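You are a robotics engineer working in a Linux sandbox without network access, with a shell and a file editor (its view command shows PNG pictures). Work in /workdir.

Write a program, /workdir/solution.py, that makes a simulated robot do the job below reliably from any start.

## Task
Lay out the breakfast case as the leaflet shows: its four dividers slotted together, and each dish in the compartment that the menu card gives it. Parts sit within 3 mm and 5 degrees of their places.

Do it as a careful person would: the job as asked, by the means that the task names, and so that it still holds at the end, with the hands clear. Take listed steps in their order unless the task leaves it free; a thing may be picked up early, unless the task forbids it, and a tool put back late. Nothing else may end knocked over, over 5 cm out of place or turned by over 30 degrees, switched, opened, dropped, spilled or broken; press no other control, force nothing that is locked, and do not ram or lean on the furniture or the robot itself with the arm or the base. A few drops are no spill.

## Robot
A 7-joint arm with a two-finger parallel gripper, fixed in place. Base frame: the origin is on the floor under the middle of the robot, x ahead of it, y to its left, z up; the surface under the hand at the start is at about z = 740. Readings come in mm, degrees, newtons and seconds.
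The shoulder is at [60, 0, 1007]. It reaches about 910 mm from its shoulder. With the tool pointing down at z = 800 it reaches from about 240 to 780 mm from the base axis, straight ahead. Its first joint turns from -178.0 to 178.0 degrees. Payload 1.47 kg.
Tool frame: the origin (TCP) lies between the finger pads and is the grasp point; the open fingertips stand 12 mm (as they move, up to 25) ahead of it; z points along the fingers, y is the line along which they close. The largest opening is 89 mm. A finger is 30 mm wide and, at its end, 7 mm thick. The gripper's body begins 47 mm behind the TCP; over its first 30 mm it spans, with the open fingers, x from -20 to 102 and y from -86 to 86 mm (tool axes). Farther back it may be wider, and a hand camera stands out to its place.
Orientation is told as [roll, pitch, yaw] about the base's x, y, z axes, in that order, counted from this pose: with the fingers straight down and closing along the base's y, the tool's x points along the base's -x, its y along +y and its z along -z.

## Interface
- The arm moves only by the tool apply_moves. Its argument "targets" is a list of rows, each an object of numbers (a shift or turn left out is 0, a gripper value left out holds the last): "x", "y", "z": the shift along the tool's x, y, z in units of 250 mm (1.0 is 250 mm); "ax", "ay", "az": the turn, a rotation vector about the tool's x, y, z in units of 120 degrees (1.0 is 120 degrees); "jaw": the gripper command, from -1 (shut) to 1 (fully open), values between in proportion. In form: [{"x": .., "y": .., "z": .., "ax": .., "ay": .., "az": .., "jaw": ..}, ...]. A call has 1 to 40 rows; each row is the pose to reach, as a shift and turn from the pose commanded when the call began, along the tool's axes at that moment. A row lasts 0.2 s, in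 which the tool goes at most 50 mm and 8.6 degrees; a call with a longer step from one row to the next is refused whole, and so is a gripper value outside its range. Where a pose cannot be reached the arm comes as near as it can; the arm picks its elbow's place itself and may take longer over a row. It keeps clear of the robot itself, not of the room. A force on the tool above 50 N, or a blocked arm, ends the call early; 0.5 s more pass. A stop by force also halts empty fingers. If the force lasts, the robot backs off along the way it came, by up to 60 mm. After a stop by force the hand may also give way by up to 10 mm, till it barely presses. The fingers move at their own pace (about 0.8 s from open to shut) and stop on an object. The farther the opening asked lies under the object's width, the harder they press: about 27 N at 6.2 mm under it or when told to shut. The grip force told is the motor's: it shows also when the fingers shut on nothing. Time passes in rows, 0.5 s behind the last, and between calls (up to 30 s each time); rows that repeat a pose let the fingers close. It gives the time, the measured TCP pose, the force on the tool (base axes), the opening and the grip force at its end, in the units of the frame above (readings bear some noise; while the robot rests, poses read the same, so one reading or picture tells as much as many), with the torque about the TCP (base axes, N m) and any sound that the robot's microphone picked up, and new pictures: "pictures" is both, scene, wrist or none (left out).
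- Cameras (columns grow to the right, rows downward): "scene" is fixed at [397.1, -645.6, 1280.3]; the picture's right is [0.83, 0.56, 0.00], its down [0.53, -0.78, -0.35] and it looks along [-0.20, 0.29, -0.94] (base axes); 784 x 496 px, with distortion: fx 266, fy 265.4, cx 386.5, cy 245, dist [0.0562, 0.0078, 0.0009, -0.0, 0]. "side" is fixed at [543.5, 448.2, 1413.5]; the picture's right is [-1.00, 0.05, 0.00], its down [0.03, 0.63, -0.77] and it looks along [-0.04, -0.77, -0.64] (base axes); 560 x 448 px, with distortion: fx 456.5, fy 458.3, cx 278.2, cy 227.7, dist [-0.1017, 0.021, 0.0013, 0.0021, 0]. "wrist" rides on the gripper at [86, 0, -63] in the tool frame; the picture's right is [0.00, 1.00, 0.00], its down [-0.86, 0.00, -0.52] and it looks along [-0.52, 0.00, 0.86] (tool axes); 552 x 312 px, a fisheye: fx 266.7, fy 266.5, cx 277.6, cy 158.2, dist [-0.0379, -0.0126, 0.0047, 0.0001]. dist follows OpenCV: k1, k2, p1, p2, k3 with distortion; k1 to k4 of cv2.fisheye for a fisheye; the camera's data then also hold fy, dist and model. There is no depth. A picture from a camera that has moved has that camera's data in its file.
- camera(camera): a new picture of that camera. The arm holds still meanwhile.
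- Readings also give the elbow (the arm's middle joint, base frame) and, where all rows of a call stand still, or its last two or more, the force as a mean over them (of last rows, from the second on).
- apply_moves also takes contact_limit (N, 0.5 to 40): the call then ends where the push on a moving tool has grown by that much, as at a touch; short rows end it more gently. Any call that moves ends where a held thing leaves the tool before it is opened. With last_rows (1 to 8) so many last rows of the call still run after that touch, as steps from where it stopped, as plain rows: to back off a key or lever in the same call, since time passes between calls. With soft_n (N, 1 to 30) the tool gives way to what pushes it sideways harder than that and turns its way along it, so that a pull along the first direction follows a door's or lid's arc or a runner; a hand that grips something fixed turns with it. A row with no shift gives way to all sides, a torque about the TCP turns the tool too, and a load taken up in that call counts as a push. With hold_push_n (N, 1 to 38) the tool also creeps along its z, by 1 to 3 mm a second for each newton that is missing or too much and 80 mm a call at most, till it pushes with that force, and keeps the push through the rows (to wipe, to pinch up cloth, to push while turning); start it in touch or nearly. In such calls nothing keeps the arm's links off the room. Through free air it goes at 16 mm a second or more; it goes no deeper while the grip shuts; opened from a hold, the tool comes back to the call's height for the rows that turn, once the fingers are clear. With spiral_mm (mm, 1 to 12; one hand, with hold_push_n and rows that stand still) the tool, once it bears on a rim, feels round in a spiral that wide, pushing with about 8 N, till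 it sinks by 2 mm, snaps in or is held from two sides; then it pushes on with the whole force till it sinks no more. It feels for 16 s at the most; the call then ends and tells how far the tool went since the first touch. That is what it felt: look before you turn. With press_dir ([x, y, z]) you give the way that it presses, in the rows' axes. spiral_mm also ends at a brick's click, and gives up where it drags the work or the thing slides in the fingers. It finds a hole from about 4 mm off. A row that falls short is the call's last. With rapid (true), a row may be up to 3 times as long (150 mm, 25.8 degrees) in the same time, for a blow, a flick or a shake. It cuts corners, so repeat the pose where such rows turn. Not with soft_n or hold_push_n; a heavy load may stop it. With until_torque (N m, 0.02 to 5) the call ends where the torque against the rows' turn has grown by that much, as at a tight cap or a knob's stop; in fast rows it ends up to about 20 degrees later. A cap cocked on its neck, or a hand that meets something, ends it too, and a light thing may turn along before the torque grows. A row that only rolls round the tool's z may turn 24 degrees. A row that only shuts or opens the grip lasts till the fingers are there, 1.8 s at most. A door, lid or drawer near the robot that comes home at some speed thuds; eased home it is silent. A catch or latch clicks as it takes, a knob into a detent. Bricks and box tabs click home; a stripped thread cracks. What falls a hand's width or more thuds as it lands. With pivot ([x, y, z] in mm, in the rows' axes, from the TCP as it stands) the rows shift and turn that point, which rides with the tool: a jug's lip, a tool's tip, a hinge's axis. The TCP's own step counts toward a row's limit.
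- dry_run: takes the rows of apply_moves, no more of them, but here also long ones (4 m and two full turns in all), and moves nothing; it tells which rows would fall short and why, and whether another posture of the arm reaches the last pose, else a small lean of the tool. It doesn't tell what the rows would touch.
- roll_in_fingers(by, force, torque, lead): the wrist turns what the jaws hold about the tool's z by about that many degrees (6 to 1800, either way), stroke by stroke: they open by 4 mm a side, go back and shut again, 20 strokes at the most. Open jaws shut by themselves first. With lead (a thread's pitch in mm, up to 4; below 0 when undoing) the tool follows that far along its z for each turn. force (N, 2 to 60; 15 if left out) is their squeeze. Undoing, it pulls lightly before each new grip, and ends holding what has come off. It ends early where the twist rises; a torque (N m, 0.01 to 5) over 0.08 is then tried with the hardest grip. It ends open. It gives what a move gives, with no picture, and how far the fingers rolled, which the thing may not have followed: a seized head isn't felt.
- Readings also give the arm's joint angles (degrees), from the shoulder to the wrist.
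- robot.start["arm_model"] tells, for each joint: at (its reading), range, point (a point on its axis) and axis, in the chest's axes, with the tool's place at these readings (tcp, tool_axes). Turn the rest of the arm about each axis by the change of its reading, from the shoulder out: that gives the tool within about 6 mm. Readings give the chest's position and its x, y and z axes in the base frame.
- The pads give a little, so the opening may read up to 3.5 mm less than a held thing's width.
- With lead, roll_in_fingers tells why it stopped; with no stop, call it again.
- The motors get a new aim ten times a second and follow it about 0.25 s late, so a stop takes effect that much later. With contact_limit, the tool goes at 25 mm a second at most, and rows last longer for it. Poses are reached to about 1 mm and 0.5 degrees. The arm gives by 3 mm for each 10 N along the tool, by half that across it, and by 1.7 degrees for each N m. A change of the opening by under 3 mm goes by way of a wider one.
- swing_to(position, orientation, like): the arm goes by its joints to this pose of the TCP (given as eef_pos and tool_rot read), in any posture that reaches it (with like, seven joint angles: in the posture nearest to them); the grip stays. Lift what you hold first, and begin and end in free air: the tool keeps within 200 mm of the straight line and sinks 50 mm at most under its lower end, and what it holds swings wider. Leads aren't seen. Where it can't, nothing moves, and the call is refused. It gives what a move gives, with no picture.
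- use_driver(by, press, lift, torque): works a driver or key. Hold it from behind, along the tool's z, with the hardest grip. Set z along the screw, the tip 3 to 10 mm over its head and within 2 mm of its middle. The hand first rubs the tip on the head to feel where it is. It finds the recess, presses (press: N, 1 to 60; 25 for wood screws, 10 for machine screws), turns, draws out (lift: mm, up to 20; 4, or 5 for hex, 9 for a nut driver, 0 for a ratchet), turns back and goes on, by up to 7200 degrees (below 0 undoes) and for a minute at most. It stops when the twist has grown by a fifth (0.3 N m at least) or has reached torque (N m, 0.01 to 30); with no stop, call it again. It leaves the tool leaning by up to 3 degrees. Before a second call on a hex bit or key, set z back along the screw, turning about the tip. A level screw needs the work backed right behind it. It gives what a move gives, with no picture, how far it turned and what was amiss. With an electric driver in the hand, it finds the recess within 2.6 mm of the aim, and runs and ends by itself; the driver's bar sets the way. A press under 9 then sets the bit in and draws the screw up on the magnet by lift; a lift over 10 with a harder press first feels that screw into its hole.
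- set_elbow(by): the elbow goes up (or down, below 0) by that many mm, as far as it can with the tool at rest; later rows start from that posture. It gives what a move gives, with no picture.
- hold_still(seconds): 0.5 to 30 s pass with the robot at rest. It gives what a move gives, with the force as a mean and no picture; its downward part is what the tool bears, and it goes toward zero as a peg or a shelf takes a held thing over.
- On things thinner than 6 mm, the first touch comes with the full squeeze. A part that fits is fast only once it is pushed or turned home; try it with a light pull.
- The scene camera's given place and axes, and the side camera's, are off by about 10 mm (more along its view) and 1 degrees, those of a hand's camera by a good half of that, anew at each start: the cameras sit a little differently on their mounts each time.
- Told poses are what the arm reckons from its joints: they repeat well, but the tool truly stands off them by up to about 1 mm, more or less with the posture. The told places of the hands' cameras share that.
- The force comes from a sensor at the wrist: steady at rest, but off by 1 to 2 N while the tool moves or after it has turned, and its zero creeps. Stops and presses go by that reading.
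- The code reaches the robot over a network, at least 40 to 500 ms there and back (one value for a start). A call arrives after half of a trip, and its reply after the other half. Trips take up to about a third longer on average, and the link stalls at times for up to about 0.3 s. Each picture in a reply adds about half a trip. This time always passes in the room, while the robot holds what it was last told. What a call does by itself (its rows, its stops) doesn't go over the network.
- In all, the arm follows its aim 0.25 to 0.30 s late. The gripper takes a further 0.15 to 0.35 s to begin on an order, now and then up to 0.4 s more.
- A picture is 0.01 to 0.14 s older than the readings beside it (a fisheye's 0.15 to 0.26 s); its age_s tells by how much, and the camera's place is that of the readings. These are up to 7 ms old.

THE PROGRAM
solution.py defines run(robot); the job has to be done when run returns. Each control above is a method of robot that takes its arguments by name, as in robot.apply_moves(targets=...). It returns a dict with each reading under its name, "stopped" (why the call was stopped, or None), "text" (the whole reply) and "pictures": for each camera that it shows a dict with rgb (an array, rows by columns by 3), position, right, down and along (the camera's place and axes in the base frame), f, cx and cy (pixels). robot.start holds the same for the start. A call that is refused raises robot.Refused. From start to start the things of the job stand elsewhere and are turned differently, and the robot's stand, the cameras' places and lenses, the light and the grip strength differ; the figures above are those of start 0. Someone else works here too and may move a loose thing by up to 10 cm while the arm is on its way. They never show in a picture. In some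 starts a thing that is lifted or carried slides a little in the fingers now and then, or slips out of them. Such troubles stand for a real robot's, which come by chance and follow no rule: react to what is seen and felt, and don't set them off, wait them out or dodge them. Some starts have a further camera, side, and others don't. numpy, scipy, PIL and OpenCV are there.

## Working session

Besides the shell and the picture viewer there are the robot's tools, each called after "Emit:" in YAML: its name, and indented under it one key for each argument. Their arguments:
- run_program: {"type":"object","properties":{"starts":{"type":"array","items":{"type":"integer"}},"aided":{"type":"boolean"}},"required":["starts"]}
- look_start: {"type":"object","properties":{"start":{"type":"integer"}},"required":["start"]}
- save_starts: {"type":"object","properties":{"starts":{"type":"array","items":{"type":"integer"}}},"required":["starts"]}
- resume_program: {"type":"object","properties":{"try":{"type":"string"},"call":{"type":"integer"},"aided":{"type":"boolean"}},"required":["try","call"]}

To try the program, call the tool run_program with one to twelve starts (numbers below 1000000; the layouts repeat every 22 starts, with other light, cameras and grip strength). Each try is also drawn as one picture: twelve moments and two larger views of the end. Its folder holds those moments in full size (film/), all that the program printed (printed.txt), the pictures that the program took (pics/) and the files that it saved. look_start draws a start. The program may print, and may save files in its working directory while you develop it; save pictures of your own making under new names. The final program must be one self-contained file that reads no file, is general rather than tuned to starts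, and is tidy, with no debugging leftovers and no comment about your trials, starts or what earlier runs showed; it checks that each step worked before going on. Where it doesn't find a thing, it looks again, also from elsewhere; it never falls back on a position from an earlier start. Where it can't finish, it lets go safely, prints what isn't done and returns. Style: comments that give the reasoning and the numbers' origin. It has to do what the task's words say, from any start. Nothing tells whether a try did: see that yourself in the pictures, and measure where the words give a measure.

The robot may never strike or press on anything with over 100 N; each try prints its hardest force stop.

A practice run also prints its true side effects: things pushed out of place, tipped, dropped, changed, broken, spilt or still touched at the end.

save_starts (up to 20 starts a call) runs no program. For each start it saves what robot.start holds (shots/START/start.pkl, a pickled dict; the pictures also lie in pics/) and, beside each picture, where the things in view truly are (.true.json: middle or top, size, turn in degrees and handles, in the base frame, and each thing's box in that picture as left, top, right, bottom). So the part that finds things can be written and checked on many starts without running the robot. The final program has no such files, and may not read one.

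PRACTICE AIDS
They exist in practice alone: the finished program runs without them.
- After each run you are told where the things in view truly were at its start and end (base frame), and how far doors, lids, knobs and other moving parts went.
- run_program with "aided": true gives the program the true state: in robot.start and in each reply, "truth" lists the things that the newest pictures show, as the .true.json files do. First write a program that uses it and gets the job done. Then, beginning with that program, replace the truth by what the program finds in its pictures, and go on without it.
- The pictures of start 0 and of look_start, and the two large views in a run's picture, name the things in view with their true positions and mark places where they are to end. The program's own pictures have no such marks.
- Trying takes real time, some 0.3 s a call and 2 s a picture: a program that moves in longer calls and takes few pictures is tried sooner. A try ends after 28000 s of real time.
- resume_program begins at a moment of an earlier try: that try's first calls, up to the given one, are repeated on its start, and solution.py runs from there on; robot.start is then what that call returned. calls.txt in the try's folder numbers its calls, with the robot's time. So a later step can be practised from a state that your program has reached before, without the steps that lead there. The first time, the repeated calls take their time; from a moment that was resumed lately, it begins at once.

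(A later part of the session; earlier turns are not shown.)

```bash
cd /workdir && sed -n 1,420p prog/d_job.py
```

```text
# ---------------------------------------------------------------------------------------------
# The job.

# Rings of views as azimuths, radius, height and pitch: first the table, then the boards behind
# it. The second survey fills the gaps of the first and reaches farther round.
SURVEYS = ((((45, 10, -25, -60), 480, 1100, 28), ((-50, -15, 20), 520, 1050, 55)),
           (((62, 28, -8, -42, -78), 400, 1020, 22), ((-68, -32, 2, 38), 620, 1050, 40)))
# The leaflet's order: the long dividers, the short ones across them, then the dishes from the
# back row to the front and from right to left. A seat is a divider's pose in the case's frame.
SEATS = {"back long divider": ("red", shift(0, CELL[1] / 2, 6)),
         "front long divider": ("red", shift(0, -CELL[1] / 2, 6)),
         "right short divider": ("black", shift(CELL[0] / 2, 0, 6) @ turn(z=90)),
         "left short divider": ("black", shift(-CELL[0] / 2, 0, 6) @ turn(z=90))}
DISH_ORDER = (2, 1, 0, 5, 4, 3, 8, 7, 6)
TRIES = 7
TOLERANCE = 2.5                   # the task's 3 mm, less the camera's error
DISH_OPENING = 70.0               # 9 mm of play on either side of a dish on the table
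CELL_OPENING = 59.0               # just free of a dish, as its neighbours stand close
DIVIDER_OPENING = 20.0
WIDE_OPENING = 40.0               # 7 mm of play on either side of a divider that lies flat
BOTH_WAYS = np.array([turn(), turn(z=180)])


def pinch(x, z, opening, pitch=0.0):
    """The tool pose that has the middle between the fingertips at this point of a part."""
    return shift(x, 0, z) @ turn(y=-pitch) @ DOWN @ shift(z=-fingertip(opening))


def all_round(pose, step):
    """Level poses at this place, turned all round from the way that the pose leans."""
    return frame(place(pose)) @ np.array([turn(z=heading(pose[:3, 2]) + yaw) for yaw in range(0, 360, step)])


def dish_grips(dish, pitch):
    """Grips all round a dish's rim. The tips stay above the dividers, which end 19 below it."""
    depth = min(14, (16.5 - 15 * np.sin(np.radians(pitch))) / np.cos(np.radians(pitch)))
    return all_round(dish, 6) @ pinch(0, DISH[2] / 2, DISH[0], pitch) @ shift(z=depth)


def divider_grip(divider, colour, roll, pitch):
    """A grip on a divider, and the divider's pose in that grip.

    It lies off the middle, so that the camera sees the end; a black one is held where the fingers
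    fit between the red ones. A rolled hand tilts the divider in its wide slot, about a line 9 mm
    under its middle. The lowest corner of the open fingers stays 1.5 mm above the holder.
    """
    tilted = divider @ shift(z=-9) @ turn(x=roll) @ shift(z=9)
    height = -3.5 + np.sin(np.radians([pitch, abs(roll)])) @ [15, DIVIDER_OPENING / 2 + 7]
    hold = pinch(25 if colour == "red" else 12, height, DIVIDER[colour][1], pitch)
    return tilted @ hold, inv(hold)


def awkwardness(grips, opening, obstacles):
    """A cost for tool poses: it grows steeply as the hand has less than 12 mm of room."""
    costs, within = np.full(len(grips), np.inf), reachable(grips) & (tilt(grips @ DOWN) < 68)
    if within.any():
        room = clearance(grips[within], hand(opening), obstacles)
        costs[within] = np.maximum(12 - room, 0) ** 2 + (coordinates(grips[within])[3] / 50) ** 2
    return costs


def cheapest(plans, limit=np.inf):
    """The best of these plans, each a tuple that begins with its cost."""
    cost, *plan = min(plans, key=lambda plan: plan[0], default=[np.inf])
    if cost >= limit:
        raise Trouble("the hand cannot get there")
    return plan


class Bench:
    """Knows where things are, and takes the hand from one to another."""

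    def __init__(self, robot):
        self.arm = Arm(robot)
        self.views, self.surveys = [], 0
        self.things = {}                                          # name: (pose, size)
        self.case = self.holder = None
        self.menu = []
        self.filled = list(range(len(SLOTS)))                     # the holder's slots
        self.ground = []                                          # places known to be on the table

    def obstacles(self, *but):
        return [thing for name, thing in self.things.items() if name not in but]

    def boards(self):
        return [self.things[name] for name in ("leaflet", "menu card") if name in self.things]

    def travel(self, goal):
        """Up, across and down to the goal, bending the way where a board is in it."""
        self.arm.rise()
        over, points = overhead(goal), np.vstack([hand(self.arm.opening), self.arm.load])

        def room(poses):
            return min(25, clearance(poses, points, self.boards()).min()) - 100 * np.sum(~reachable(poses))

        step = 30 if self.arm.holds() else 45
        across = max((way(self.arm.pose, over, step, bow) for bow in (0, 40, 80, 140)), key=room)
        self.arm.follow([*across, over, *way(over, goal, 20)])

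    def hover(self, grip, opening):
        """Goes over a grip. The fingers open only once they are clear of everything."""
        self.arm.rise()
        self.arm.opening = opening
        self.travel(overhead(grip))
        self.arm.raise_elbow()

    def put(self, goal, opening):
        """Lowers the held part to a touch and lets go of it."""
        self.travel(shift(z=35) @ goal)
        self.arm.feel(shift(z=-12) @ goal, 3, 3)
        self.arm.release(opening)

    def let_go(self):
        """Puts a held part back where it was taken, and lifts the hand clear."""
        if self.arm.holds():
            try:
                self.put(*self.arm.origin)
            except Trouble:
                with suppress(Trouble):
                    self.arm.feel(at_height(self.arm.pose, TABLE), 3, 4)
                self.arm.release(self.arm.origin[1])
        self.arm.rise()

    def survey(self):
        self.arm.rise()
        self.arm.set_fingers(WIDEST)
        self.views = []
        for angles, radius, z, pitch in SURVEYS[self.surveys % len(SURVEYS)]:
            for angle in angles:
                station = pose_at(angle, radius, z, pitch=pitch)
                if self.surveys:
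                    self.travel(station)
                else:
                    self.arm.swing(station)
                self.views.append(self.arm.look())
        self.surveys += 1

    def look_round(self, spot):
        """Views of a spot from four sides, each from as far out as the boards allow."""
        views, opening = [], self.arm.opening if self.arm.holds() else WIDEST
        for twist in np.array([135, 45, -45, -135]) * (1 if coordinates(self.arm.pose)[3] > 0 else -1):
            for out in (70, 30, -10, -50):
                station = overhead(shift(*spot[:2, 3], 930) @ turn(z=azimuth(spot) - twist) @ shift(out) @ DOWN)
                if reachable(station) and clearance(station, hand(WIDEST), self.boards()) > 20:
                    self.hover(station, opening)
                    views.append(self.arm.look())
                    break
        if len(views) < 2:
            raise Trouble("the camera cannot get there")
        return views

    def seek(self, name, seeds, probes, spread, least):
        """Finds a thing on the free table in the last survey, or else in a new one."""
        for pose, size in self.obstacles(name, *FOOD):
            seeds = seeds[gap(place(seeds), pose, size) > 15]
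        for again in range(len(SURVEYS)):
            if again:
                self.survey()
            pose, score = find(self.views, seeds, probes, spread)
            if score > least:
                return pose
        raise Trouble(f"the {name} was not found")

    def find_case(self):
        """Finds it, then looks from close by, along each side that the wrist can turn to."""
        seeds = seeds_around([450, -50], 520, 20, TABLE + CASE[2] / 2, range(0, 180, 15))
        case = self.seek("case", seeds, CASE_PROBES, [10, 10, 0, 0, 0, 7], .55)
        sides = sorted((case @ turn(z=yaw) for yaw in range(0, 360, 90)),
                       key=lambda side: coordinates(side @ DOWN)[3])
        close = []
        for side, offset in itertools.product(sides, ((25, 45, 160), (25, -35, 110))):
            station = side @ shift(*offset) @ DOWN
            if reachable(station):
                self.hover(station, WIDEST)
                close.append(self.arm.look())
        mount, case, agreement = calibrate(self.views + close, case)
        if agreement < .45:
            raise Trouble("the camera could not be calibrated on the case")
        self.arm.mount = mount
        self.views = [View(view.picture, view.tool, view.opening, mount) for view in self.views]
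        # The case's front is the long side that faces the robot; its y points to the back.
        self.note_case(case if case[:3, 1] @ (place(case) - SHOULDER) > 0 else case @ turn(z=180))

    def note_case(self, case):
        self.case = case
        self.things["case"] = case @ shift(z=2), CASE + [0, 0, 4]     # up to the dividers' tops

    def follow_case(self, view):
        """Keeps the case's pose up to date, as it stands loose."""
        before = self.case
        case, agreement = fit([view], before, CASE_EDGES, [3, 3, 0, 0, 0, 1.5], (4, 3, 2))
        _, at, out = view.outline(inv(view.camera) @ case, case_rim(0, 42))
        # In its place, a quarter or more of the rim agrees, and its outer edge has a contrast of .8.
        if agreement < .22 or view.contrast(at[None] - 2 * out, at[None] + 2 * out).mean() < .68:
            views = self.look_round(before)
            self.travel(view.tool)
            seeds = before @ seeds_around([0, 0], 130, 7, 0, range(-40, 41, 5))
            case, _ = find(views, seeds, CASE_PROBES, [4, 4, 0, 0, 0, 2])
            case, _ = fit(views, case, case_rim(0, 42), [8, 8, 0, 0, 0, 3], (16, 10, 6, 4))
            case, agreement = fit(views, case, CASE_EDGES, [3, 3, 0, 0, 0, 1.5], (3, 2))
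            if agreement < .22:
                raise Trouble("the case was not found again")
        self.note_case(case)
        if apart(case, before) > 6:
            raise Trouble("the case has been moved")

    def note_holder(self, holder):
        self.holder = holder
        self.things["holder"] = holder @ shift(z=9), np.array([209.0, 200, 34])     # with its dividers

    def find_board(self, name, probes, size, spacing):
        seeds = seeds_around([450, -150], 700, spacing, TABLE, range(0, 360, 15))
        seeds = seeds[np.sum(seeds[:, :2, 1] * unit(place(seeds)[:, :2]), 1) > .5]      # facing the robot
        board = self.seek(name, seeds, probes, [spacing / 2, spacing / 2, 0, 0, 0, 7], .6)
        self.things[name] = board_block(board, *size)
        return board

    def take_stock(self, _):
        # The wrist may start wound up: bring it back on its own side before swinging freely.
        angle, radius, z, twist, _, _ = coordinates(self.arm.pose)
        if abs(twist) > 120:
            self.arm.swing(pose_at(angle, radius, z, 120 * np.sign(self.arm.reading["joint angles"][6])))
        self.survey()
        self.find_case()
        self.find_board("leaflet", LEAFLET_PROBES, LEAFLET, 24)
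        seeds = seeds_around([450, 100], 620, 18, TABLE + HOLDER[2] / 2, range(0, 360, 15))
        self.note_holder(self.seek("holder", seeds, holder_probes(self.filled), [9, 9, 0, 0, 0, 7], .65))
        self.menu, worst = read_menu(self.views, self.find_board("menu card", CARD_PROBES, CARD, 16))
        if worst < .1:
            raise Trouble("the menu card could not be read")
        seeds = seeds_around([350, -100], 620, 12, TABLE + DISH[2] / 2)
        for colour in FOOD:
            self.things[colour] = self.seek(f"{colour} dish", seeds, dish_probes(colour), [5, 5, 0, 0, 0, 0], .6), DISH
        places = [place(self.things[name][0]) for name in ("case", "holder", *FOOD)]
        self.ground = np.vstack([np.linspace(a, b, 5) for a, b in itertools.combinations(places, 2)])


class Dividers:
    """Takes the dividers from the holder to their seats."""

    def __init__(self, bench):
        self.bench, self.arm = bench, bench.arm
        self.seated = []

    def in_slot(self, slot):
        return self.bench.holder @ shift(0, SLOTS[slot][0], DIVIDER["red"][2] / 2)

    def spot(self, views, colour, near):
        """A divider that stands in the holder near this pose, and how well it shows."""
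        seeds = stepped(near, grid(range(-30, 31, 5), range(-24, 25, 3), [0], [0], [0], [-3, 0, 3]))
        return find(views, seeds, divider_probes(colour), [2, 1, 0, 0, 0, 1])

    def plans(self, divider, colour, seat):
        """The least awkward ends to have under the camera, for each lean that the reach may need."""
        dividers, seats = divider @ BOTH_WAYS, seat @ BOTH_WAYS
        for pitch, roll in grid([10, 20, 30], range(-24, 25, 4)):
            grips, _ = divider_grip(dividers, colour, roll, pitch)
            goals, _ = divider_grip(self.bench.case @ seats, colour, 0, pitch)
            takes = awkwardness(shift(z=25) @ grips, DIVIDER_OPENING, self.bench.obstacles("holder"))
            puts = awkwardness(shift(z=45) @ goals, DIVIDER_OPENING, self.bench.obstacles("case"))
            yield (takes.min() + puts.min() + pitch + 4 * abs(roll),
                   dividers[takes.argmin()], seats[puts.argmin()], roll, pitch)

    def close_on(self, colour, grip, held, width, short=3):
        """Goes to a grip, or to a touch that is at most so far short of it, and shuts the fingers."""
        if self.arm.feel(grip, 5, 4) and apart(self.arm.pose, grip) > short:
            raise Trouble("the fingers met something")
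        self.arm.grip(width, apply(held, grid(np.linspace(-.5, .5, 5), [0], [-.5]) * DIVIDER[colour]))

    def take(self, colour, seat):
        """Draws the nearest divider of this colour. Gives its pose in the hand, and its seat."""
        slot, divider = cheapest((reach(self.in_slot(slot)), slot, self.in_slot(slot))
                                 for slot in self.bench.filled if SLOTS[slot][1] == colour)
        for _ in range(TRIES):
            aim, seat, roll, pitch = cheapest(self.plans(divider, colour, seat))
            self.bench.hover(divider_grip(aim, colour, roll, pitch)[0], DIVIDER_OPENING)
            view = self.arm.look()
            divider, score = self.spot([view], colour, aim)
            if score < .4:
                raise Trouble("it was not seen in the holder")
            divider, _ = trace([view], divider, top_edges(DIVIDER[colour]), [3, 2, 0, 0, 0, 1])
            if apart(divider, aim) < 7:
                break
        grip, held = divider_grip(divider, colour, roll, pitch)
        self.arm.go(shift(z=24) @ grip, 20)
        self.close_on(colour, grip, held, DIVIDER[colour][1])
        self.bench.filled.remove(slot)
        self.arm.go(shift(z=24) @ grip, 8)
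        return held, seat

    def lower(self, home, above, asides, short):
        """Lowers the held divider to less than short above home; it tries aside if it catches."""
        for aside in ((0, 0), *asides):
            goal = shift(*home[:2, :2] @ aside) @ home
            self.arm.go(shift(z=above) @ goal, 15)
            self.arm.feel(shift(z=-5) @ goal, 5, 2)
            if self.arm.pose[2, 3] - goal[2, 3] < short:
                self.arm.release(DIVIDER_OPENING)
                return
        raise Trouble("it did not go into its slot")

    def slot_in(self, colour, held, seat):
        # From here the divider's end shows against the table, in one picture with the case's rim.
        self.bench.travel(self.bench.case @ seat @ shift(30, 0, 55) @ inv(held))
        view = self.arm.look()
        self.bench.follow_case(view)
        divider, _ = trace([view], view.tool @ held, top_edges(DIVIDER[colour]), [1, .5, 0, 0, 0, .3])
        # The guides begin 22 above the seat; a divider that is 7 into them slides home once free.
        self.lower(self.bench.case @ seat @ inv(divider) @ view.tool, 31,
                   [(0, 1.2), (0, -1.2), (1.2, 0), (-1.2, 0)], 15)

    def press_home(self, seat):
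        """Presses lightly on the divider's middle with shut fingers; gives how high it stands."""
        touches = self.bench.case @ seat @ BOTH_WAYS @ pinch(0, DIVIDER["red"][2] / 2, 0)
        touch, = cheapest(zip(awkwardness(touches, 0, self.bench.boards()), touches))
        self.bench.hover(touch, 0)
        self.arm.go(shift(z=28) @ touch, 15)
        self.arm.feel(shift(z=-6) @ touch, 5, 3)
        return self.arm.pose[2, 3] - touch[2, 3]

    def lay(self, again, colour, seat):
        if not (again and self.recover(colour, seat)):
            self.slot_in(colour, *self.take(colour, seat))
        if abs(self.press_home(seat)) > TOLERANCE:
            raise Trouble("it does not sit on the case's floor")
        self.seated.append((colour, seat))

    # A divider that has fallen ---------------------------------------------------------------

    def bars(self):
        """The case's walls and the dividers whose places are known, as boxes."""
        case = self.bench.case
        bars = [(case @ shift(*side * (CASE - WALL) / 2), np.where(side, WALL, CASE)) for side in circle(1, 0, 4).round()]
        bars += [(case @ seat, DIVIDER[colour]) for colour, seat in self.seated]
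        return bars + [(self.in_slot(slot), DIVIDER[SLOTS[slot][1]]) for slot in self.bench.filled]

    def solids(self):
        table = shift(z=TABLE - 100), np.array([3000.0, 3000, 200])
        floor = self.bench.case @ shift(z=(FLOOR - CASE[2]) / 2), np.array([*CASE[:2], FLOOR])
        return [table, floor, (self.bench.holder, HOLDER), *self.bars(), *self.bench.obstacles("case", "holder")]

    def count(self):
        """Finds the holder again and sees which of its slots are filled."""
        views = self.bench.look_round(self.bench.holder)
        seeds = self.bench.holder @ seeds_around([0, 0], 120, 10, 0, range(-40, 41, 8))
        holder, score = find(views, seeds, holder_probes(self.bench.filled), [4, 4, 0, 0, 0, 3])
        if score < .5:
            raise Trouble("the holder was not found again")
        self.bench.note_holder(trace(views, holder, HOLDER_EDGES, [3, 2, 0, 0, 0, 1.5])[0])
        self.bench.filled = []
        for slot, (_, colour) in enumerate(SLOTS):
            divider, score = self.spot(views, colour, self.in_slot(slot))
            if score > .65:
                divider, _ = settle_divider(views, divider, colour)
                offset = step_between(self.in_slot(slot), divider)
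                if abs(divider[2, 2]) > .85 and abs(divider[2, 0]) < .04 and norm(offset[1:3]) < 6:
                    self.bench.filled.append(slot)

    def pinches(self, divider, colour):
        """Grips on a divider's faces from its top edge, with its pose in each and the opening.

        A flat one swings up about its bottom edge as they shut. That takes an end with room under
        it, and fingers that reach right across it, or it is pushed away.
        """
        _, thick, height = DIVIDER[colour]
        for swing in (0, -18, 18, -35, 35):
            points = [*grid([-72, 72], [-11]), *grid([-55, -10, 10, 55] if abs(swing) < 30 else [], [-2.5])]
            holds = np.concatenate([BOTH_WAYS @ pinch(x, z, thick) for x, z in points])
            grips = divider @ shift(z=-height / 2) @ turn(x=swing) @ shift(z=height / 2) @ holds
            opening = 24 + .6 * abs(swing)
            for cost, grip, hold in zip(awkwardness(grips, opening, self.solids()), grips, holds):
                if cost < 90 and reachable(overhead(grip @ shift(z=-35))):
                    yield cost + (abs(hold[0, 3]) + abs(swing) + tilt(grip @ DOWN)) / 8, grip, inv(hold), opening

    def prop_up(self, divider, colour):
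        """Grips a flat divider by its edges and lays it across a corner of the case's rim."""
        _, thick, height = DIVIDER[colour]
        face = turn(x=-90 * np.sign(divider[2, 1]))
        across = unit(np.cross(UP, divider[:3, 0]))
        flat = frame(place(divider), np.column_stack([divider[:3, 0], across, np.cross(divider[:3, 0], across)]))
        # The tips go down to whatever it lies on, or to 4 mm under it.
        holds = np.concatenate([BOTH_WAYS @ pinch(x, -thick / 2 - 4, height) for x in (0, -15, 15, -55, 55, -80, 80)])
        plans = []
        for side in grid([-1, 1], [-1, 1]):
            # Its top edge faces the corner, from where the hand can come in low.
            corner = (self.bench.case @ shift(*side * (CASE[:2] / 2 - 26), (CASE[2] + thick) / 2)
                      @ turn(z=heading(side) - heading(face[2])))
            later = min((plan[0] for plan in self.pinches(corner @ inv(face), colour)), default=np.inf)
            costs = self.edge_costs(flat @ holds) + self.edge_costs(corner @ holds) + abs(holds[:, 0, 3]) / 4
            plans += [(cost + later, hold, corner) for cost, hold in zip(costs, holds)]
        if self.edge_costs(flat @ holds).min() == np.inf:
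            self.slide_free(flat, holds, colour)
            return
        hold, corner = cheapest(plans)
        self.bench.hover(flat @ hold, WIDE_OPENING)
        self.arm.go(flat @ hold @ shift(z=-42), 20)
        self.close_on(colour, flat @ hold, inv(face @ hold), height, 9)
        self.bench.put(corner @ hold, WIDE_OPENING)

    def edge_costs(self, grips):
        costs = awkwardness(shift(z=15) @ grips, WIDE_OPENING, self.solids())
        return np.where(costs < 140, costs, np.inf)

    def slide_free(self, flat, holds, colour):
        """Draws a flat divider that is hemmed in into the open, with the fingertips on top of it."""
        length, thick, height = DIVIDER[colour]
        outline = rectangle(length - 6, height - 6, thick, 20).points
        plans = []
        for slide in grid(range(-75, 76, 25), [-22, 0, 22]):
            if clearance(flat @ frame(np.linspace(0, [*slide, 0], 8)[1:]), outline, self.solids()).min() > 0:
                touches = flat @ shift(y=4 * np.sign(slide[1])) @ BOTH_WAYS @ pinch(0, thick / 2, 0)
                costs = awkwardness(shift(z=15) @ touches, 0, self.solids()) + norm(slide)
                later = self.edge_costs(flat @ shift(*slide) @ holds).min()
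                plans += [(cost + later, touch, flat[:3, :2] @ slide) for cost, touch in zip(costs, touches)]
        touch, slide = cheapest(plans)
        self.bench.hover(touch, 0)
        self.arm.go(shift(z=35) @ touch, 20)
        self.arm.feel(shift(z=-6) @ touch, 3, 3)
        self.arm.go(shift(*slide - UP) @ self.arm.pose, 4)        # 1 mm deeper keeps up a push of 3 N
```

```bash
cd /workdir && sed -n 420,720p prog/d_job.py; cat dev/debug.py dev/drop2.py ed.py
```

```text
    def put_away(self, colour, grip, held, opening):
        """Pinches a stray divider and stands it in an empty slot of the holder."""
        before = grip @ shift(z=-35)
        self.bench.hover(before, opening)
        self.arm.go(shift(z=30) @ before, 20)
        if self.arm.feel(before, 5, 5):
            raise Trouble("the fingers met something")
        self.close_on(colour, grip, held, DIVIDER[colour][1])
        # Held by an end, it goes in 10 mm off the middle, so that the fingers pass beside the holder.
        homes = np.concatenate([self.in_slot(slot) @ BOTH_WAYS @ shift(inv(held)[0, 3] / 7) @ inv(held)
                                for slot in range(len(SLOTS))
                                if SLOTS[slot][1] == colour and slot not in self.bench.filled])
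        home, = cheapest(zip(awkwardness(shift(z=45) @ homes, DIVIDER_OPENING, self.bench.boards()), homes))
        # It may hang askew: a touch on the holder beside the slot tells how low it has to go.
        self.bench.hover(home, self.arm.opening)
        self.arm.go(shift(z=45) @ home @ shift(y=12), 15)
        self.arm.feel(shift(z=-5) @ home @ shift(y=12), 3, 3)
        self.lower(at_height(home, self.arm.pose[2, 3] - FLOOR), 14, [(0, 2), (0, -2), (0, 4), (0, -4)], 3)

    def recover(self, colour, seat):
        """Brings a lost divider back into the holder; True if it has fallen into its seat."""
        near = self.arm.pose
        self.count()
        elsewhere = [self.bench.case, self.bench.holder]
        for _ in range(TRIES):
            if len(self.bench.filled) + len(self.seated) >= len(SLOTS):
                return False
            seeds = seeds_around(place(near), 130, 9, TABLE + np.array([6, 20, 34]), range(0, 180, 5))
            divider, score = find_fallen_divider(self.bench.look_round(near), seeds, colour, self.bars())
            if score < .54:
                if not elsewhere:
                    break
                near = elsewhere.pop(0)
            elif min(apart(divider @ BOTH_WAYS @ shift(90), self.bench.case @ seat @ shift(90))) < 4 and tilt(divider) < 10:
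                return True
            elif plans := list(self.pinches(divider, colour)):
                self.put_away(colour, *cheapest(plans))
                near = self.arm.pose
                self.count()
            else:
                self.prop_up(divider, colour)
                near = self.arm.pose
        raise Trouble("it could not be brought back into the holder")


class Dishes:
    """Takes the dishes from the table to their compartments."""

    def __init__(self, bench):
        self.bench, self.arm, self.things = bench, bench.arm, bench.things

    def cell(self, colour):
        row, column = divmod(self.bench.menu.index(colour), 3)
        return self.bench.case @ shift(*CELL * [column - 1, 1 - row], FLOOR + (DISH[2] - CASE[2]) / 2)

    def in_case(self, dish):
        return gap(place(at_height(dish, TABLE))[None], *self.things["case"])[0] < 10

    def surroundings(self, colour, dish):
        """How far the fingers open round a dish there, and what they have to keep off."""
        if self.in_case(dish):
            return CELL_OPENING, self.bench.obstacles(colour, "case")
        return DISH_OPENING, self.bench.obstacles(colour)

    def in_place(self, colour):
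        return apart(self.things[colour][0], self.cell(colour)) < TOLERANCE

    def outline(self, views, dish):
        return trace(views, dish, RIM_EDGES if self.in_case(dish) else DISH_EDGES, [2, 2, 0, 0, 0, 0])

    def spot(self, views, colour, near, radius):
        """Notes where an upright dish stands, if it is within this radius."""
        probes = dish_probes(colour)[:-1 if self.in_case(near) else None]
        dish, score = find(views, seeds_around(place(near), radius, 6, near[2, 3]), probes, [3, 3, 0, 0, 0, 0])
        dish, contrast = self.outline(views, dish)
        if min(score, contrast) < .5:
            raise Trouble("it is not where it was")
        self.things[colour] = dish, DISH
        return dish

    def best_grip(self, colour, dish, pitch):
        grips = dish_grips(dish, pitch)
        costs = awkwardness(grips, *self.surroundings(colour, dish))
        costs[~reachable(shift(z=CRUISE - grips[0, 2, 3]) @ grips)] = np.inf
        return costs.min(), grips[costs.argmin()]

    def plans(self, colour):
        """Grips for a dish. It is set down with the same pitch, which keeps it level."""
        for pitch in (0, 10, 20, 30, 40):
            cost, grip = self.best_grip(colour, self.things[colour][0], pitch)
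            cost += self.best_grip(colour, self.cell(colour), pitch)[0]
            yield cost + pitch, grip
            if cost < 30:
                return

    def close_on(self, dish, width):
        held = inv(self.arm.pose) @ dish
        self.arm.grip(width, apply(held, circle(DISH[0] / 2, -DISH[2] / 2, 8)))
        self.things.pop("unseen", None)
        return held

    def take(self, colour):
        """Grips a dish once it is seen to stand still; gives its pose in the hand."""
        for _ in range(TRIES):
            aim, (grip,) = self.things[colour][0], cheapest(self.plans(colour))
            self.bench.hover(grip, self.surroundings(colour, aim)[0])
            self.arm.go(shift(z=36) @ grip, 20)
            dish = self.spot([self.arm.look()], colour, aim, 130)
            if apart(dish, aim) > 8:
                continue
            grip = shift(*place(dish) - place(aim)) @ grip
            self.arm.go(shift(z=24) @ grip)
            if self.arm.feel(grip, 4, 5):
                # Something is under one of the fingers: the next grip keeps off both places.
                self.things["unseen"] = grip @ shift(z=10), np.array([50.0, 110, 20])
                continue
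            seen, contrast = self.outline([self.arm.look()], dish)
            if contrast > .5 and apart(seen, dish) < 3.5:
                return self.close_on(frame(place(dish)) @ turn(z=heading(grip[:3, 0])), DISH[0])
        raise Trouble("it did not come between the fingers")

    def set_down(self, colour, held):
        goal, = cheapest([self.best_grip(colour, self.cell(colour), coordinates(self.arm.pose)[5])])
        self.bench.travel(overhead(goal))
        view = self.arm.look()
        self.bench.follow_case(view)
        held = inv(view.tool) @ trace([view], view.tool @ held, DISH_EDGES, [.7, .3, 2.5, 0, .7, 0])[0]
        foot = shift(z=-DISH[2] / 2)
        goal = shift(*place(self.cell(colour) @ foot) - place(goal @ held @ foot)) @ goal
        self.arm.go(at_height(goal, CRUISE - 5))
        self.arm.go(shift(z=34) @ goal, 15)
        if not self.arm.feel(shift(z=-8) @ goal, 3, 3) or self.arm.pose[2, 3] - goal[2, 3] > 8:
            raise Trouble("it did not reach the case's floor")
        self.arm.release(CELL_OPENING)

    def lay(self, again, colour):
        if again:
            self.recover(colour)
        if not self.in_place(colour):
            self.set_down(colour, self.take(colour))
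            self.arm.go(shift(z=45) @ self.arm.pose, 15)
            view = self.arm.look()
            self.bench.follow_case(view)
            self.spot([view], colour, self.cell(colour), 12)
        if not self.in_place(colour):
            raise Trouble("it is off its place")

    def inspect(self):
        """The dishes that are not in their places."""
        views = self.bench.look_round(self.bench.case)
        astray = list(FOOD)
        for colour in FOOD:
            with suppress(Trouble):
                self.spot(views, colour, self.cell(colour), 12)
                if self.in_place(colour):
                    astray.remove(colour)
        return astray

    # A dish that has fallen ------------------------------------------------------------------

    def look_for(self, views, colour, near, radius):
        """The likeliest pose of a lost dish, and its score; the other dishes are noted anew."""
        spots = seeds_around(place(near), radius, 10, TABLE + np.array([23, 33, 55]))
        for other in FOOD.keys() - {colour}:
            if apart(self.things[other][0], near) < radius:
                with suppress(Trouble):
                    self.spot(views, other, self.things[other][0], 60)
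            spots = spots[apart(spots, self.things[other][0]) > 40]
        sights = [np.linspace(place(spots), place(view.camera), 10, axis=1) for view in views]
        hidden = np.sum(clearance(np.eye(4), np.array(sights), self.bench.boards()) < 15, 0)
        return find_fallen_dish(views, spots[hidden <= max(1, hidden.min())], colour)

    def find_again(self, colour, near):
        """Looks round the place, and follows the dish till it lies still."""
        for _ in range(2 * TRIES):
            views = self.bench.look_round(near)
            dish, score = self.look_for(views, colour, near, 250)
            if score < .48:
                self.bench.survey()
                dish, _ = self.look_for(self.bench.views, colour, near, 500)
            elif tilt(dish) < 10 and apart(at_height(near, dish[2, 3]), dish) < 80 or apart(dish, near) < 3:
                self.things[colour] = dish, DISH
                return views, dish
            near = dish
        raise Trouble("it was not found at rest")

    def free_places(self, colour):
        """Places on the table at an easy reach, the roomiest first."""
        spots = frame(np.unique((self.bench.ground / 25).round() * [25, 25, 0], axis=0) + (TABLE + DISH[2] / 2) * UP)
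        room = clearance(spots, np.zeros((1, 3)), self.bench.obstacles(colour))
        order = np.argsort(abs(reach(spots) - 520) / 6 - np.minimum(room, 90))
        return spots[order[room[order] > 40][:30]]

    def turnings(self, colour, dish):
        """Grips across a fallen dish, each with a later pitch of the hand and the dish's tilt then.

        The camera and the wrist keep clear of the table from -20 to 60 degrees of pitch. A dish
        let go within 22 degrees of upright settles on its foot (it tips at 45); one that is
        upside down, or hemmed in, is first laid on its side on the free table.
        """
        opening, obstacles = self.surroundings(colour, dish)
        lowest = TABLE + 1.5 + self.in_case(dish) * (FLOOR + DIVIDER["red"][2])
        for pitch in range(-20, 61, 10):
            grips = (all_round(dish @ shift(z=6), 20 if tilt(dish) > 165 else 180)
                     @ pinch(0, 0, DISH[0], pitch) @ shift(z=12))
            raised = max(0, lowest - apply(grips[0], hand(DISH[0]))[:, 2].min())
            grips = shift(z=raised) @ grips
            for cost, grip in zip(awkwardness(grips, opening, obstacles), grips):
                for later in range(-20, 61, 5) if cost < 150 else ():
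                    lean = tilt(pose_at(0, 0, 0, pitch=later) @ inv(grip) @ dish)
                    outcome = lean ** 2 / 4 if lean < 22 else 300 + (lean - LYING) ** 2
                    effort = (abs(pitch - 10) + abs(later - 10)) / 2 + 3 * raised ** 2
                    yield cost + outcome + effort, grip, later, lean

    def resting_place(self, colour, held, pitch, lean):
        """Where the hand can let go of a dish so that it stands, or can be stood up next."""
        for spot in self.free_places(colour):
            goals = np.array([pose_at(azimuth(spot), 0, 0, twist, pitch=pitch) for twist in range(-120, 121, 20)])
            goals = frame(place(spot) + 4 * UP - place(goals @ held)) @ goals
            costs = awkwardness(goals, DISH_OPENING, self.bench.obstacles(colour))
            for goal in goals[[k for k in np.argsort(costs) if costs[k] < 40]]:
                if reachable(at_height(goal, CRUISE)) and (
                        lean < 22 or any(plan[0] < 200 for plan in self.turnings(colour, goal @ held))):
                    return goal
        return None

    def turn_up(self, colour, dish):
        """Picks up a fallen dish and sets it down more upright; gives where."""
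        for _, grip, later, lean in sorted(self.turnings(colour, dish), key=lambda plan: plan[0])[:12]:
            held = inv(grip) @ dish
            goal = self.resting_place(colour, held, later, lean)
            if goal is not None:
                break
        else:
            raise Trouble("the hand cannot get at it")
        self.bench.hover(grip, self.surroundings(colour, dish)[0])
        self.arm.go(shift(z=50) @ grip, 20)
        if self.arm.feel(grip, 4, 5) and apart(self.arm.pose, grip) > 4:
            raise Trouble("the fingers met something")
        self.close_on(dish, DISH[0] - 1.5)                        # it is narrower under the rim
        self.bench.put(goal, DISH_OPENING)
        return goal @ held

    def recover(self, colour):
        """Finds a lost dish and stands it on its foot."""
        near = self.arm.pose
        for _ in range(TRIES):
            views, dish = self.find_again(colour, near)
            if tilt(dish) < 10:
                base = min((0, FLOOR, HOLDER[2], FLOOR + DIVIDER["red"][2]),
                           key=lambda base: abs(TABLE + base + DISH[2] / 2 - dish[2, 3]))
                self.spot(views, colour, at_height(dish, TABLE + base + DISH[2] / 2), 12)
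                return
            near = self.turn_up(colour, dish)
        raise Trouble("it could not be stood up")


def attempt(bench, name, step, *arguments, again=False):
    """Tries a step until it has worked; True if it has."""
    for _ in range(TRIES):
        try:
            step(again, *arguments)
            return True
        except Trouble as trouble:
            print(f"{name}: {trouble}")
            with suppress(Trouble):
                bench.let_go()
            again = True
    return False


def lay_out(bench):
    """Does the job as far as it can be done; gives the names of the parts that are not in place."""
    if not attempt(bench, "first look", bench.take_stock):
        return [*SEATS, "dishes"]
    dividers, dishes = Dividers(bench), Dishes(bench)
    for done, (name, seat) in enumerate(SEATS.items()):
        if not attempt(bench, name, dividers.lay, *seat):
            return [*list(SEATS)[done:], "dishes"]
    for colour in (bench.menu[cell] for cell in DISH_ORDER):
        attempt(bench, f"{colour} dish", dishes.lay, colour)
    return [f"{colour} dish" for colour in dishes.inspect()
            if not attempt(bench, f"{colour} dish", dishes.lay, colour, again=True)]


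def run(robot):
    bench = Bench(robot)
    try:
        undone = lay_out(bench)
    except Trouble as trouble:
        undone = [f"the last check ({trouble})"]
    with suppress(Trouble):
        bench.let_go()
    print("Not done: " + ", ".join(undone) if undone else "The breakfast case is laid out.")


# ===== development only =====
import pickle as _pk, traceback as _tb, time as _tm
np.set_printoptions(suppress=True, linewidth=200)
_f = open('out.txt', 'w'); _LOG = []; _S = {'truth': [], 'all': {}, 'n': 0}
def _p(*a): print(*a, file=_f, flush=True)
class _Proxy:
    def __init__(s, r): s._r = r; s.start = r.start; s.Refused = r.Refused
    def __getattr__(s, name):
        def call(**kw):
            try: r = getattr(s._r, name)(**kw)
            except s.Refused as e: _p('  REFUSED', name, str(e)[:150]); raise
            _S['n'] += 1
            if r.get('pictures'): _S['truth'] = r.get('truth', []); _S['pic'] = _S['n']
            _LOG.append((_S['n'], name, {k: v for k, v in kw.items() if k != 'targets'}, r))
            snd = [l for l in r['text'].split('\n') if 'sound' in l or 'heard' in l]
            if r['stopped'] or snd or 'contact_limit' in kw or 'out of reach' in r['text']:
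                _p('  #%d t%.0f' % (_S['n'], r['t']), r['eef_pos'], 'F', r['wrist_force'], 'M', r['moment'], 'w', r['gripper_width'], (r['stopped'] or '')[:50], snd or '', 'OUTOFREACH' if 'out of reach' in r['text'] else '')
            return r
        return call
def _err(pose, kinds=('dish', 'divider', 'case', 'holder')):
    c = [o for o in _S['truth'] if o['name'].endswith(kinds)]
    if not c: return ''
    o = min(c, key=lambda o: norm(np.array(o['centre']) - place(pose)))
    d = pose[:3, :3].T @ (place(pose) - o['centre'])
    if norm(d) > 40: return ''
    return '%s err %s %s tilt %s' % (o['name'][:9], d.round(1), '' if 'dish' in o['name'] else round((heading(pose[:3, 0]) - o['yaw'] + 90) % 180 - 90, 1), o['tilt'])
def _wrapf(name):
    f = globals()[name]
    def g(*a, **k):
        if _S.get('in'): return f(*a, **k)
        _S['in'] = 1
        if 'fallen' in name: _S.setdefault('calls', []).append((name, _S['pic'], len(a[0]), a[1].astype(np.float32), *a[2:]))
        try: r = f(*a, **k)
        finally: _S['in'] = 0
        d = step_between(a[1], r[0]).round(1) if 'find' not in name else 't%.0f' % tilt(r[0])
        _p('   ', name, '#%d' % _S.get('pic', 0), place(r[0]).round(), d, 'q%.2f' % r[1], _err(r[0], ('case',)) if name == 'fit' else _err(r[0], ('dish', 'divider', 'holder')))
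        return r
    globals()[name] = g
for _n in ('find', 'trace', 'fit', 'find_fallen_dish', 'find_fallen_divider'): _wrapf(_n)
_rm = read_menu
def read_menu(*a):
    r = _rm(*a); _p('  menu', ' '.join(r[0]), '%.2f' % r[1]); return r
_ch = cheapest
def cheapest(plans, *a):
    plans = list(plans); c = min([p[0] for p in plans], default=np.inf)
    if c > 40: _p('    cost %.0f' % c)
    return _ch(plans, *a)
def _wrapm(cls, name):
    f = getattr(cls, name)
    def g(self, *a, **k):
        _p(name, *[x for x in a if isinstance(x, str)], '#%d cpu%.0f' % (_S['n'], _tm.process_time()), coordinates(self.arm.pose).round().astype(int).tolist())
        _S[cls.__name__] = self; b = _S['job'] = getattr(self, 'bench', self)
        if name in ('lay', 'recover'):
            st = {k: v for k, v in vars(b).items() if k not in ('arm', 'views')}
            _S.setdefault('states', {})[_S['n']] = _pk.dumps((st, {k: v for k, v in vars(self.arm).items() if k not in ('robot', 'reading')}, getattr(_S.get('Dividers'), 'seated', [])))
        try: r = f(self, *a, **k)
        except Trouble as e:
            if not hasattr(e, 'told'): _p('  TROUBLE in', name, str(e)[:90]); e.told = 1
            raise
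        if name == 'find_case': _p('  mount', step_between(CAMERA, self.arm.mount).round(2), _err(self.case, ('case',)))
        if isinstance(r, float): _p('  -> %.1f' % r)
        if name == 'count': _p('  filled', b.filled)
        if name == 'inspect': _p('  astray', r, [round(float(apart(b.things[c][0], self.cell(c))), 1) for c in FOOD])
        return r
    setattr(cls, name, g)
for _c in (Bench, Dividers, Dishes):
    for _n in 'put let_go survey look_round find_case take_stock take lower slot_in press_home lay count prop_up put_away recover set_down inspect turn_up'.split():
        if _n in vars(_c): _wrapm(_c, _n)
_run = run
def run(robot):
    try: _run(_Proxy(robot))
    except Exception: _p(_tb.format_exc()); print('EXC', _tb.format_exc()[-200:])
    finally:
        j = _S.get('job')
        _p('END t', _LOG[-1][3]['t'], 'calls', _S['n'], 'cpu', _tm.process_time())
        _pk.dump(dict(log=_LOG, mount=j.arm.mount, case=j.case, menu=j.menu, things=j.things, states=_S.get('states'), calls=_S.get('calls', [])), open('log.pkl', 'wb'))


# practice: drop some things on the way
_rng = np.random.default_rng()
_follow = Arm.follow; _D = {'k': 0, 'when': None}
_PLAN = {'div': (int(_rng.integers(2)), 2 + int(_rng.integers(2))), 'dish': set(4 + _rng.choice(9, 4, replace=False))}
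def _arm(cls):
    lay = cls.lay
    def g(self, again, *a):
        if not again:
            _D['when'] = int(_rng.choice([0, 1, 1])) if _D['k'] in _PLAN['dish'] else int(_rng.choice([1, 2, 2, 2])) if _D['k'] in _PLAN['div'] else None
            _D['k'] += 1
        return lay(self, again, *a)
    cls.lay = g
_arm(Dividers); _arm(Dishes)
def _follow2(self, poses, **o):
    if len(self.load) and _D['when'] is not None:
        _D['when'] -= 1
        if _D['when'] < 0:
            _D['when'] = None
            n = len(poses); j = int(_rng.integers(max(1, min(2, n - 1)), n + 1)); poses = np.array(poses)[:j + 3]
            kick = _rng.choice([-1, 1]) * _rng.uniform(10, 30) * (self.opening > 30)
            poses = np.array([*poses, *[poses[-1]] * (j + 3 - len(poses))])
            if n < 6: poses = np.array([p @ shift(y=kick * max(0, i - j + 1)) for i, p in enumerate(poses)])
            rows = [dict(zip(("x", "y", "z", "ax", "ay", "az"), row), jaw=2 * (self.opening + 9 * (i >= j)) / WIDEST - 1) for i, row in enumerate((step_between(self.pose, poses) / np.repeat([250, 120], 3)).tolist())]
            self.reading = self.robot.apply_moves(targets=rows[:40]); self.pose = poses[:40][-1]; self.opening += 9
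            self.load = np.zeros((0, 3))
            raise Trouble("DROP")
    return _follow(self, poses, **o)
Arm.follow = _follow2
def sub(f,a,b,n=1):
    f='/workdir/prog/'+f; s=open(f).read(); assert s.count(a)>=1,('missing',a[:60]); assert n!=1 or s.count(a)==1,('many',a[:60]); open(f,'w').write(s.replace(a,b))
def span(f,a,b,new):
    """replace from the start of a up to (not including) b"""
    f='/workdir/prog/'+f; s=open(f).read(); i=s.index(a); j=s.index(b,i+len(a)) if b else len(s); open(f,'w').write(s[:i]+new+s[j:])
```

```bash
cd /workdir && cat dev/u.py dev/f7.py dev/f5.py dev/p2.py dev/sum.py dev/lg.sh; ls runs | tail -30
```

```text
import sys,glob,os,time; sys.path[:0]=['/workdir','/workdir/dev']
exec(''.join(open(f).read() for f in sorted(glob.glob('/workdir/prog/[a-y]_*.py'))))
from dr import *
def mk(r,mount=CAMERA):
    pc=r['pictures']['wrist']
    ax=Rotation.from_matrix(np.column_stack([pc[k] for k in('right','down','along')])).as_matrix()
    return View(pc,frame(r['eef_pos'],ax@CAMERA[:3,:3].T),r['gripper_width'],mount)
def tp(o): return shift(*o['centre'])@turn(z=o['yaw'])
def wpx(v,pose,pts): return v.pixels(apply(inv(v.camera)@pose,pts))
def d6(a,b):
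    d=inv(a)@b; return np.r_[place(d),Rotation.from_matrix(d[:3,:3]).as_rotvec(degrees=True)]
CAL=pickle.load(open('/workdir/dev/cal.pkl','rb'))
def nearest(r,name):
    c=[o for o in r['truth'] if o['name'].endswith(name)]
    return min(c,key=lambda o:norm(np.array(o['centre'])[:2]-r['eef_pos'][:2])) if c else None
def rep(tag,E,extra=''):
    E=np.array(E); print(tag,len(E),'mean',E.mean(0).round(2),'sd',E.std(0).round(2),'min',E.min(0).round(2),'max',E.max(0).round(2),extra)
rnd=np.random.default_rng(1)
_C={}
def LOG(run):
    if run not in _C: _C.clear(); _C[run]=pickle.load(open(glob.glob(f'/workdir/runs/{run}/log.pkl')[0],'rb'))
    return _C[run]
def RD(run,n): return [r for k,_,_,r in LOG(run)['log'] if k==n][0]
def V(run,n): return mk(RD(run,n),LOG(run)['mount'])
def PN(run): return [k for k,_,_,r in LOG(run)['log'] if r.get('pictures')]
class Fake:
    Refused=KeyError
    def __init__(s,r): s.start=r
def state(R,n):
    L=LOG(R); k=max(x for x in L['states'] if x<=n); st,arm,seated=pickle.loads(L['states'][k])
    b=Bench(Fake(RD(R,k))); vars(b).update(st); vars(b.arm).update(arm)
    for c in FOOD: b.things[c]=b.things[c][0],DISH
    dv=Dividers(b); dv.seated=seated
    return b,dv,Dishes(b)
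from u import *
import u
R='014_start88'; ns=[k for k in PN(R) if k<=78][-4:]; vs=[V(R,n) for n in ns]; case=LOG(R)['case']
T={tuple(x['centre']):x for n in ns for x in RD(R,n)['truth'] if x['name'].endswith('divider')}; print([(x['centre'],x['tilt'],x['yaw']) for x in T.values()])
ims=[]
for v in vs:
    c=wpx(v,shift(620,-230,780),np.zeros((1,3)))[0]; ims.append(cv2.resize(cv2.getRectSubPix(canvas(v,1),(300,280),tuple(map(float,c))),None,fx=1.25,fy=1.25))
show(ims,4,1)
_s=search; got=[]
def search(*a):
    r=_s(*a); got.append(r); return r
u.search=search
bars=[(case @ shift(*side * (CASE - WALL) / 2), np.where(side, WALL, CASE)) for side in circle(1, 0, 4).round()]+[(tp(x),DIVIDER[x['name'].split()[1]]) for x in T.values() if x['tilt']==0]
p,q=find_fallen_divider(vs,seeds_around(RD(R,57)['eef_pos'],130,9,[746,760,774],range(0,180,5)),'red',bars)
print(place(p),tilt(p),q)
for g in got[:16]: print(place(g[0]).round(),tilt(g[0]).round(),g[0][2,0].round(2),round(g[1],2))
from u import *
from multiprocessing import Pool
D=sum((pickle.load(open(f,'rb')) for f in sorted(glob.glob('drops0*.pkl'))),[])
_s=search; got=[]
def search(*a):
    r=_s(*a); got.append(r); return r
import u; u.search=search
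def f(i):
    d=D[i];o=d['o']; got.clear()
    vs=[mk(r,d['mount']) for r in d['rs']]; case=d['case']
    seeds=np.concatenate([seeds_around(d['at'] if norm(d['at'][:2]-o['centre'][:2])<100 else o['centre'],120,9,z,range(0,180,5)) for z in(746,760,774)])
    bars=[(case@turn(z=y)@shift(CASE[y//90%2]/2-3),np.array([6,CASE[1-y//90%2],30])) for y in range(0,360,90)]
    T={tuple(x['centre']):x for r in d['rs'] for x in r['truth'] if x['name'].endswith('divider') and norm(np.array(x['centre'])-o['centre'])>3}
    bars+=[(tp(x),DIVIDER[x['name'].split()[1]]) for x in T.values()]
    t=time.time(); p,q=find_fallen_divider(vs,seeds,d['cur'],bars); t=time.time()-t
    s='%d %s t%d: bar q%.2f d%.0f | q%.2f d%s dt%.0f dy%.0f %.0fs '%(i,d['cur'],o['tilt'],got[0][1],norm(place(got[0][0])-o['centre']),q,(p[:3,:3].T@(place(p)-o['centre'])).round(),tilt(p)-o['tilt'],(heading(p[:3,0])-o['yaw']+90)%180-90,t)+str([round(float(g[1]),2) for g in got[2::2]])
    v=vs[0]; im=canvas(v,1); dots(im,v.outline(inv(v.camera)@p,divider_edges(d['cur']))[1],k=1); c=wpx(v,shift(*o['centre']),np.zeros((1,3)))[0]
    return s,cv2.getRectSubPix(im,(300,260),tuple(map(float,c)))
I=list(map(int,sys.argv[1:])) or [i for i,d in enumerate(D) if d['cur'] in DIVIDER and d['o']]
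with Pool(2) as P: R=P.map(f,I)
print('\n'.join(r[0] for r in R)); show([r[1] for r in R],6,1,list(map(str,I)))
from u import *
class Go(Exception): pass
for R,n in(('015_start87',241),('013_start85',150),('013_start86',110),('015_start88',100)):
    b,dv,ds=state(R,n); out=[]
    for k in range(14):
        while True:
            p=place(b.things[rnd.choice(list(FOOD))][0])[:2]+rnd.normal(size=2)*60; t=rnd.choice([87,87,87,180])
            dish=shift(*p,764.5)@turn(z=rnd.uniform(0,360))@turn(y=t)
            if clearance(dish,np.zeros((1,3)),b.obstacles('green'))>27: break
        t0=time.time(); res='none'
        for c,grip,later,lean in sorted(ds.turnings('green',dish),key=lambda p:p[0])[:12]:
            g=ds.resting_place('green',inv(grip)@dish,later,lean); res='noplace'
            if g is not None:
                w=way(overhead(grip),overhead(g),30); res='c%.0f tw%.0f>%.0f p%.0f>%d l%.0f u%d'%(c,coordinates(grip)[3],coordinates(g)[3],coordinates(grip)[5],later,lean,(~reachable(w)).sum()); break
        out.append('t%d r%.0f %s %.0fs'%(t,reach(dish),res,time.time()-t0))
    print(R,' | '.join(out))
from u import *
import re
for d in sorted(glob.glob(f'/workdir/runs/{sys.argv[1]}*'),key=lambda d:(d.split('start')[0],int(re.findall(r'start(\d+)',d)[0]))):
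    try: L=open(d+'/out.txt').read().split('\n')
    except: continue
    cur='';out=[];ins=[];ph='';n=''
    for l in L:
        l=re.sub(' +',' ',l); n=(re.findall(r'#\d+',l) or [n])[0]
        if l.startswith('lay '): cur=l.split()[1]
        if l and l[0]!=' ': ph=l.split()[0]; ins+=[0]*(ph=='lower')
        if re.match(r' #(\d+) t\d+ \[(.*?)\]',l) and ph=='lower': ins[-1]+=1
        if 'TROUBLE' in l: out.append(f'{cur}{n} '+' '.join(l.split()[2:]).replace('it slipped out of the fingers','SLIP'))
        if any(k in l for k in('REFUSED','OUTOF','Error')): out.append(cur+':'+l[:110])
        if l.startswith(('prop_up','put_away','turn_up')) or l.startswith('survey') and cur: out.append(l.split()[0]+n)
        if l.startswith(' astray'): out.append(l[1:l.index(']')+1]+' max%.1f'%max(eval(l[l.index(']')+1:])))
        if l.startswith(' menu'): out.append('menu'+l.split()[-1]+('' if 'purple orange green yellow blue pink brown white teal' in l else ' OTHER'))
        if l.startswith('END'): out.append('t%.0f cpu%.0f'%(float(l.split()[2]),float(l.split()[-1])))
    R=d.split('/')[-1]; T={}
    try:
        for k in PN(R)[-4:]:
            for o in RD(R,k).get('truth',[]): T[o['name']+(str(np.round(np.array(o['centre'][:2])/30)) if 'divider' in o['name'] else '')]=o
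        c=[o for o in T.values() if o['name'].endswith('case')]
        if c:
            C=tp(c[0]); C=C if C[:3,1]@LOG(R)['case'][:3,1]>0 else C@turn(z=180); e=[]
            for k,col in enumerate('purple orange green yellow blue pink brown white teal'.split()):
                o=T.get(col+' dish'); e.append(norm(place(C@shift(*CELL*[k%3-1,1-k//3],15.3))-o['centre']) if o else 99)
            out.append('TRUE max %.1f n>3: %d'%(max(e),sum(np.array(e)>3)))
    except Exception as x: out.append(repr(x)[:40])
    print(R,''.join(map(str,ins)),'; '.join(out))
#!/bin/sh
# lg.sh run pattern nlines
grep -m1 -A$3 -e "$2" /workdir/runs/$1/out.txt | sed -E 's/ +/ /g; s/\[ /[/g; s/stopped in row ([0-9]+): the force.*by/STOP\1/; s/ cpu[0-9]+//; s/ M \[[^]]*\]//; s/\. / /g; s/\.\]/]/g' | cut -c1-150
009_start63
009_start65
010_start18
010_start4
011_start17
011_start18
011_start52
011_start54
011_start58
011_start63
011_start70
011_start71
011_start72
011_start73
011_start74
011_start75
012_start17
012_start70
012_start76
012_start77
012_start78
012_start84
013_start85
013_start86
014_start87
014_start88
014_start89
015_start87
015_start88
015_start89
```

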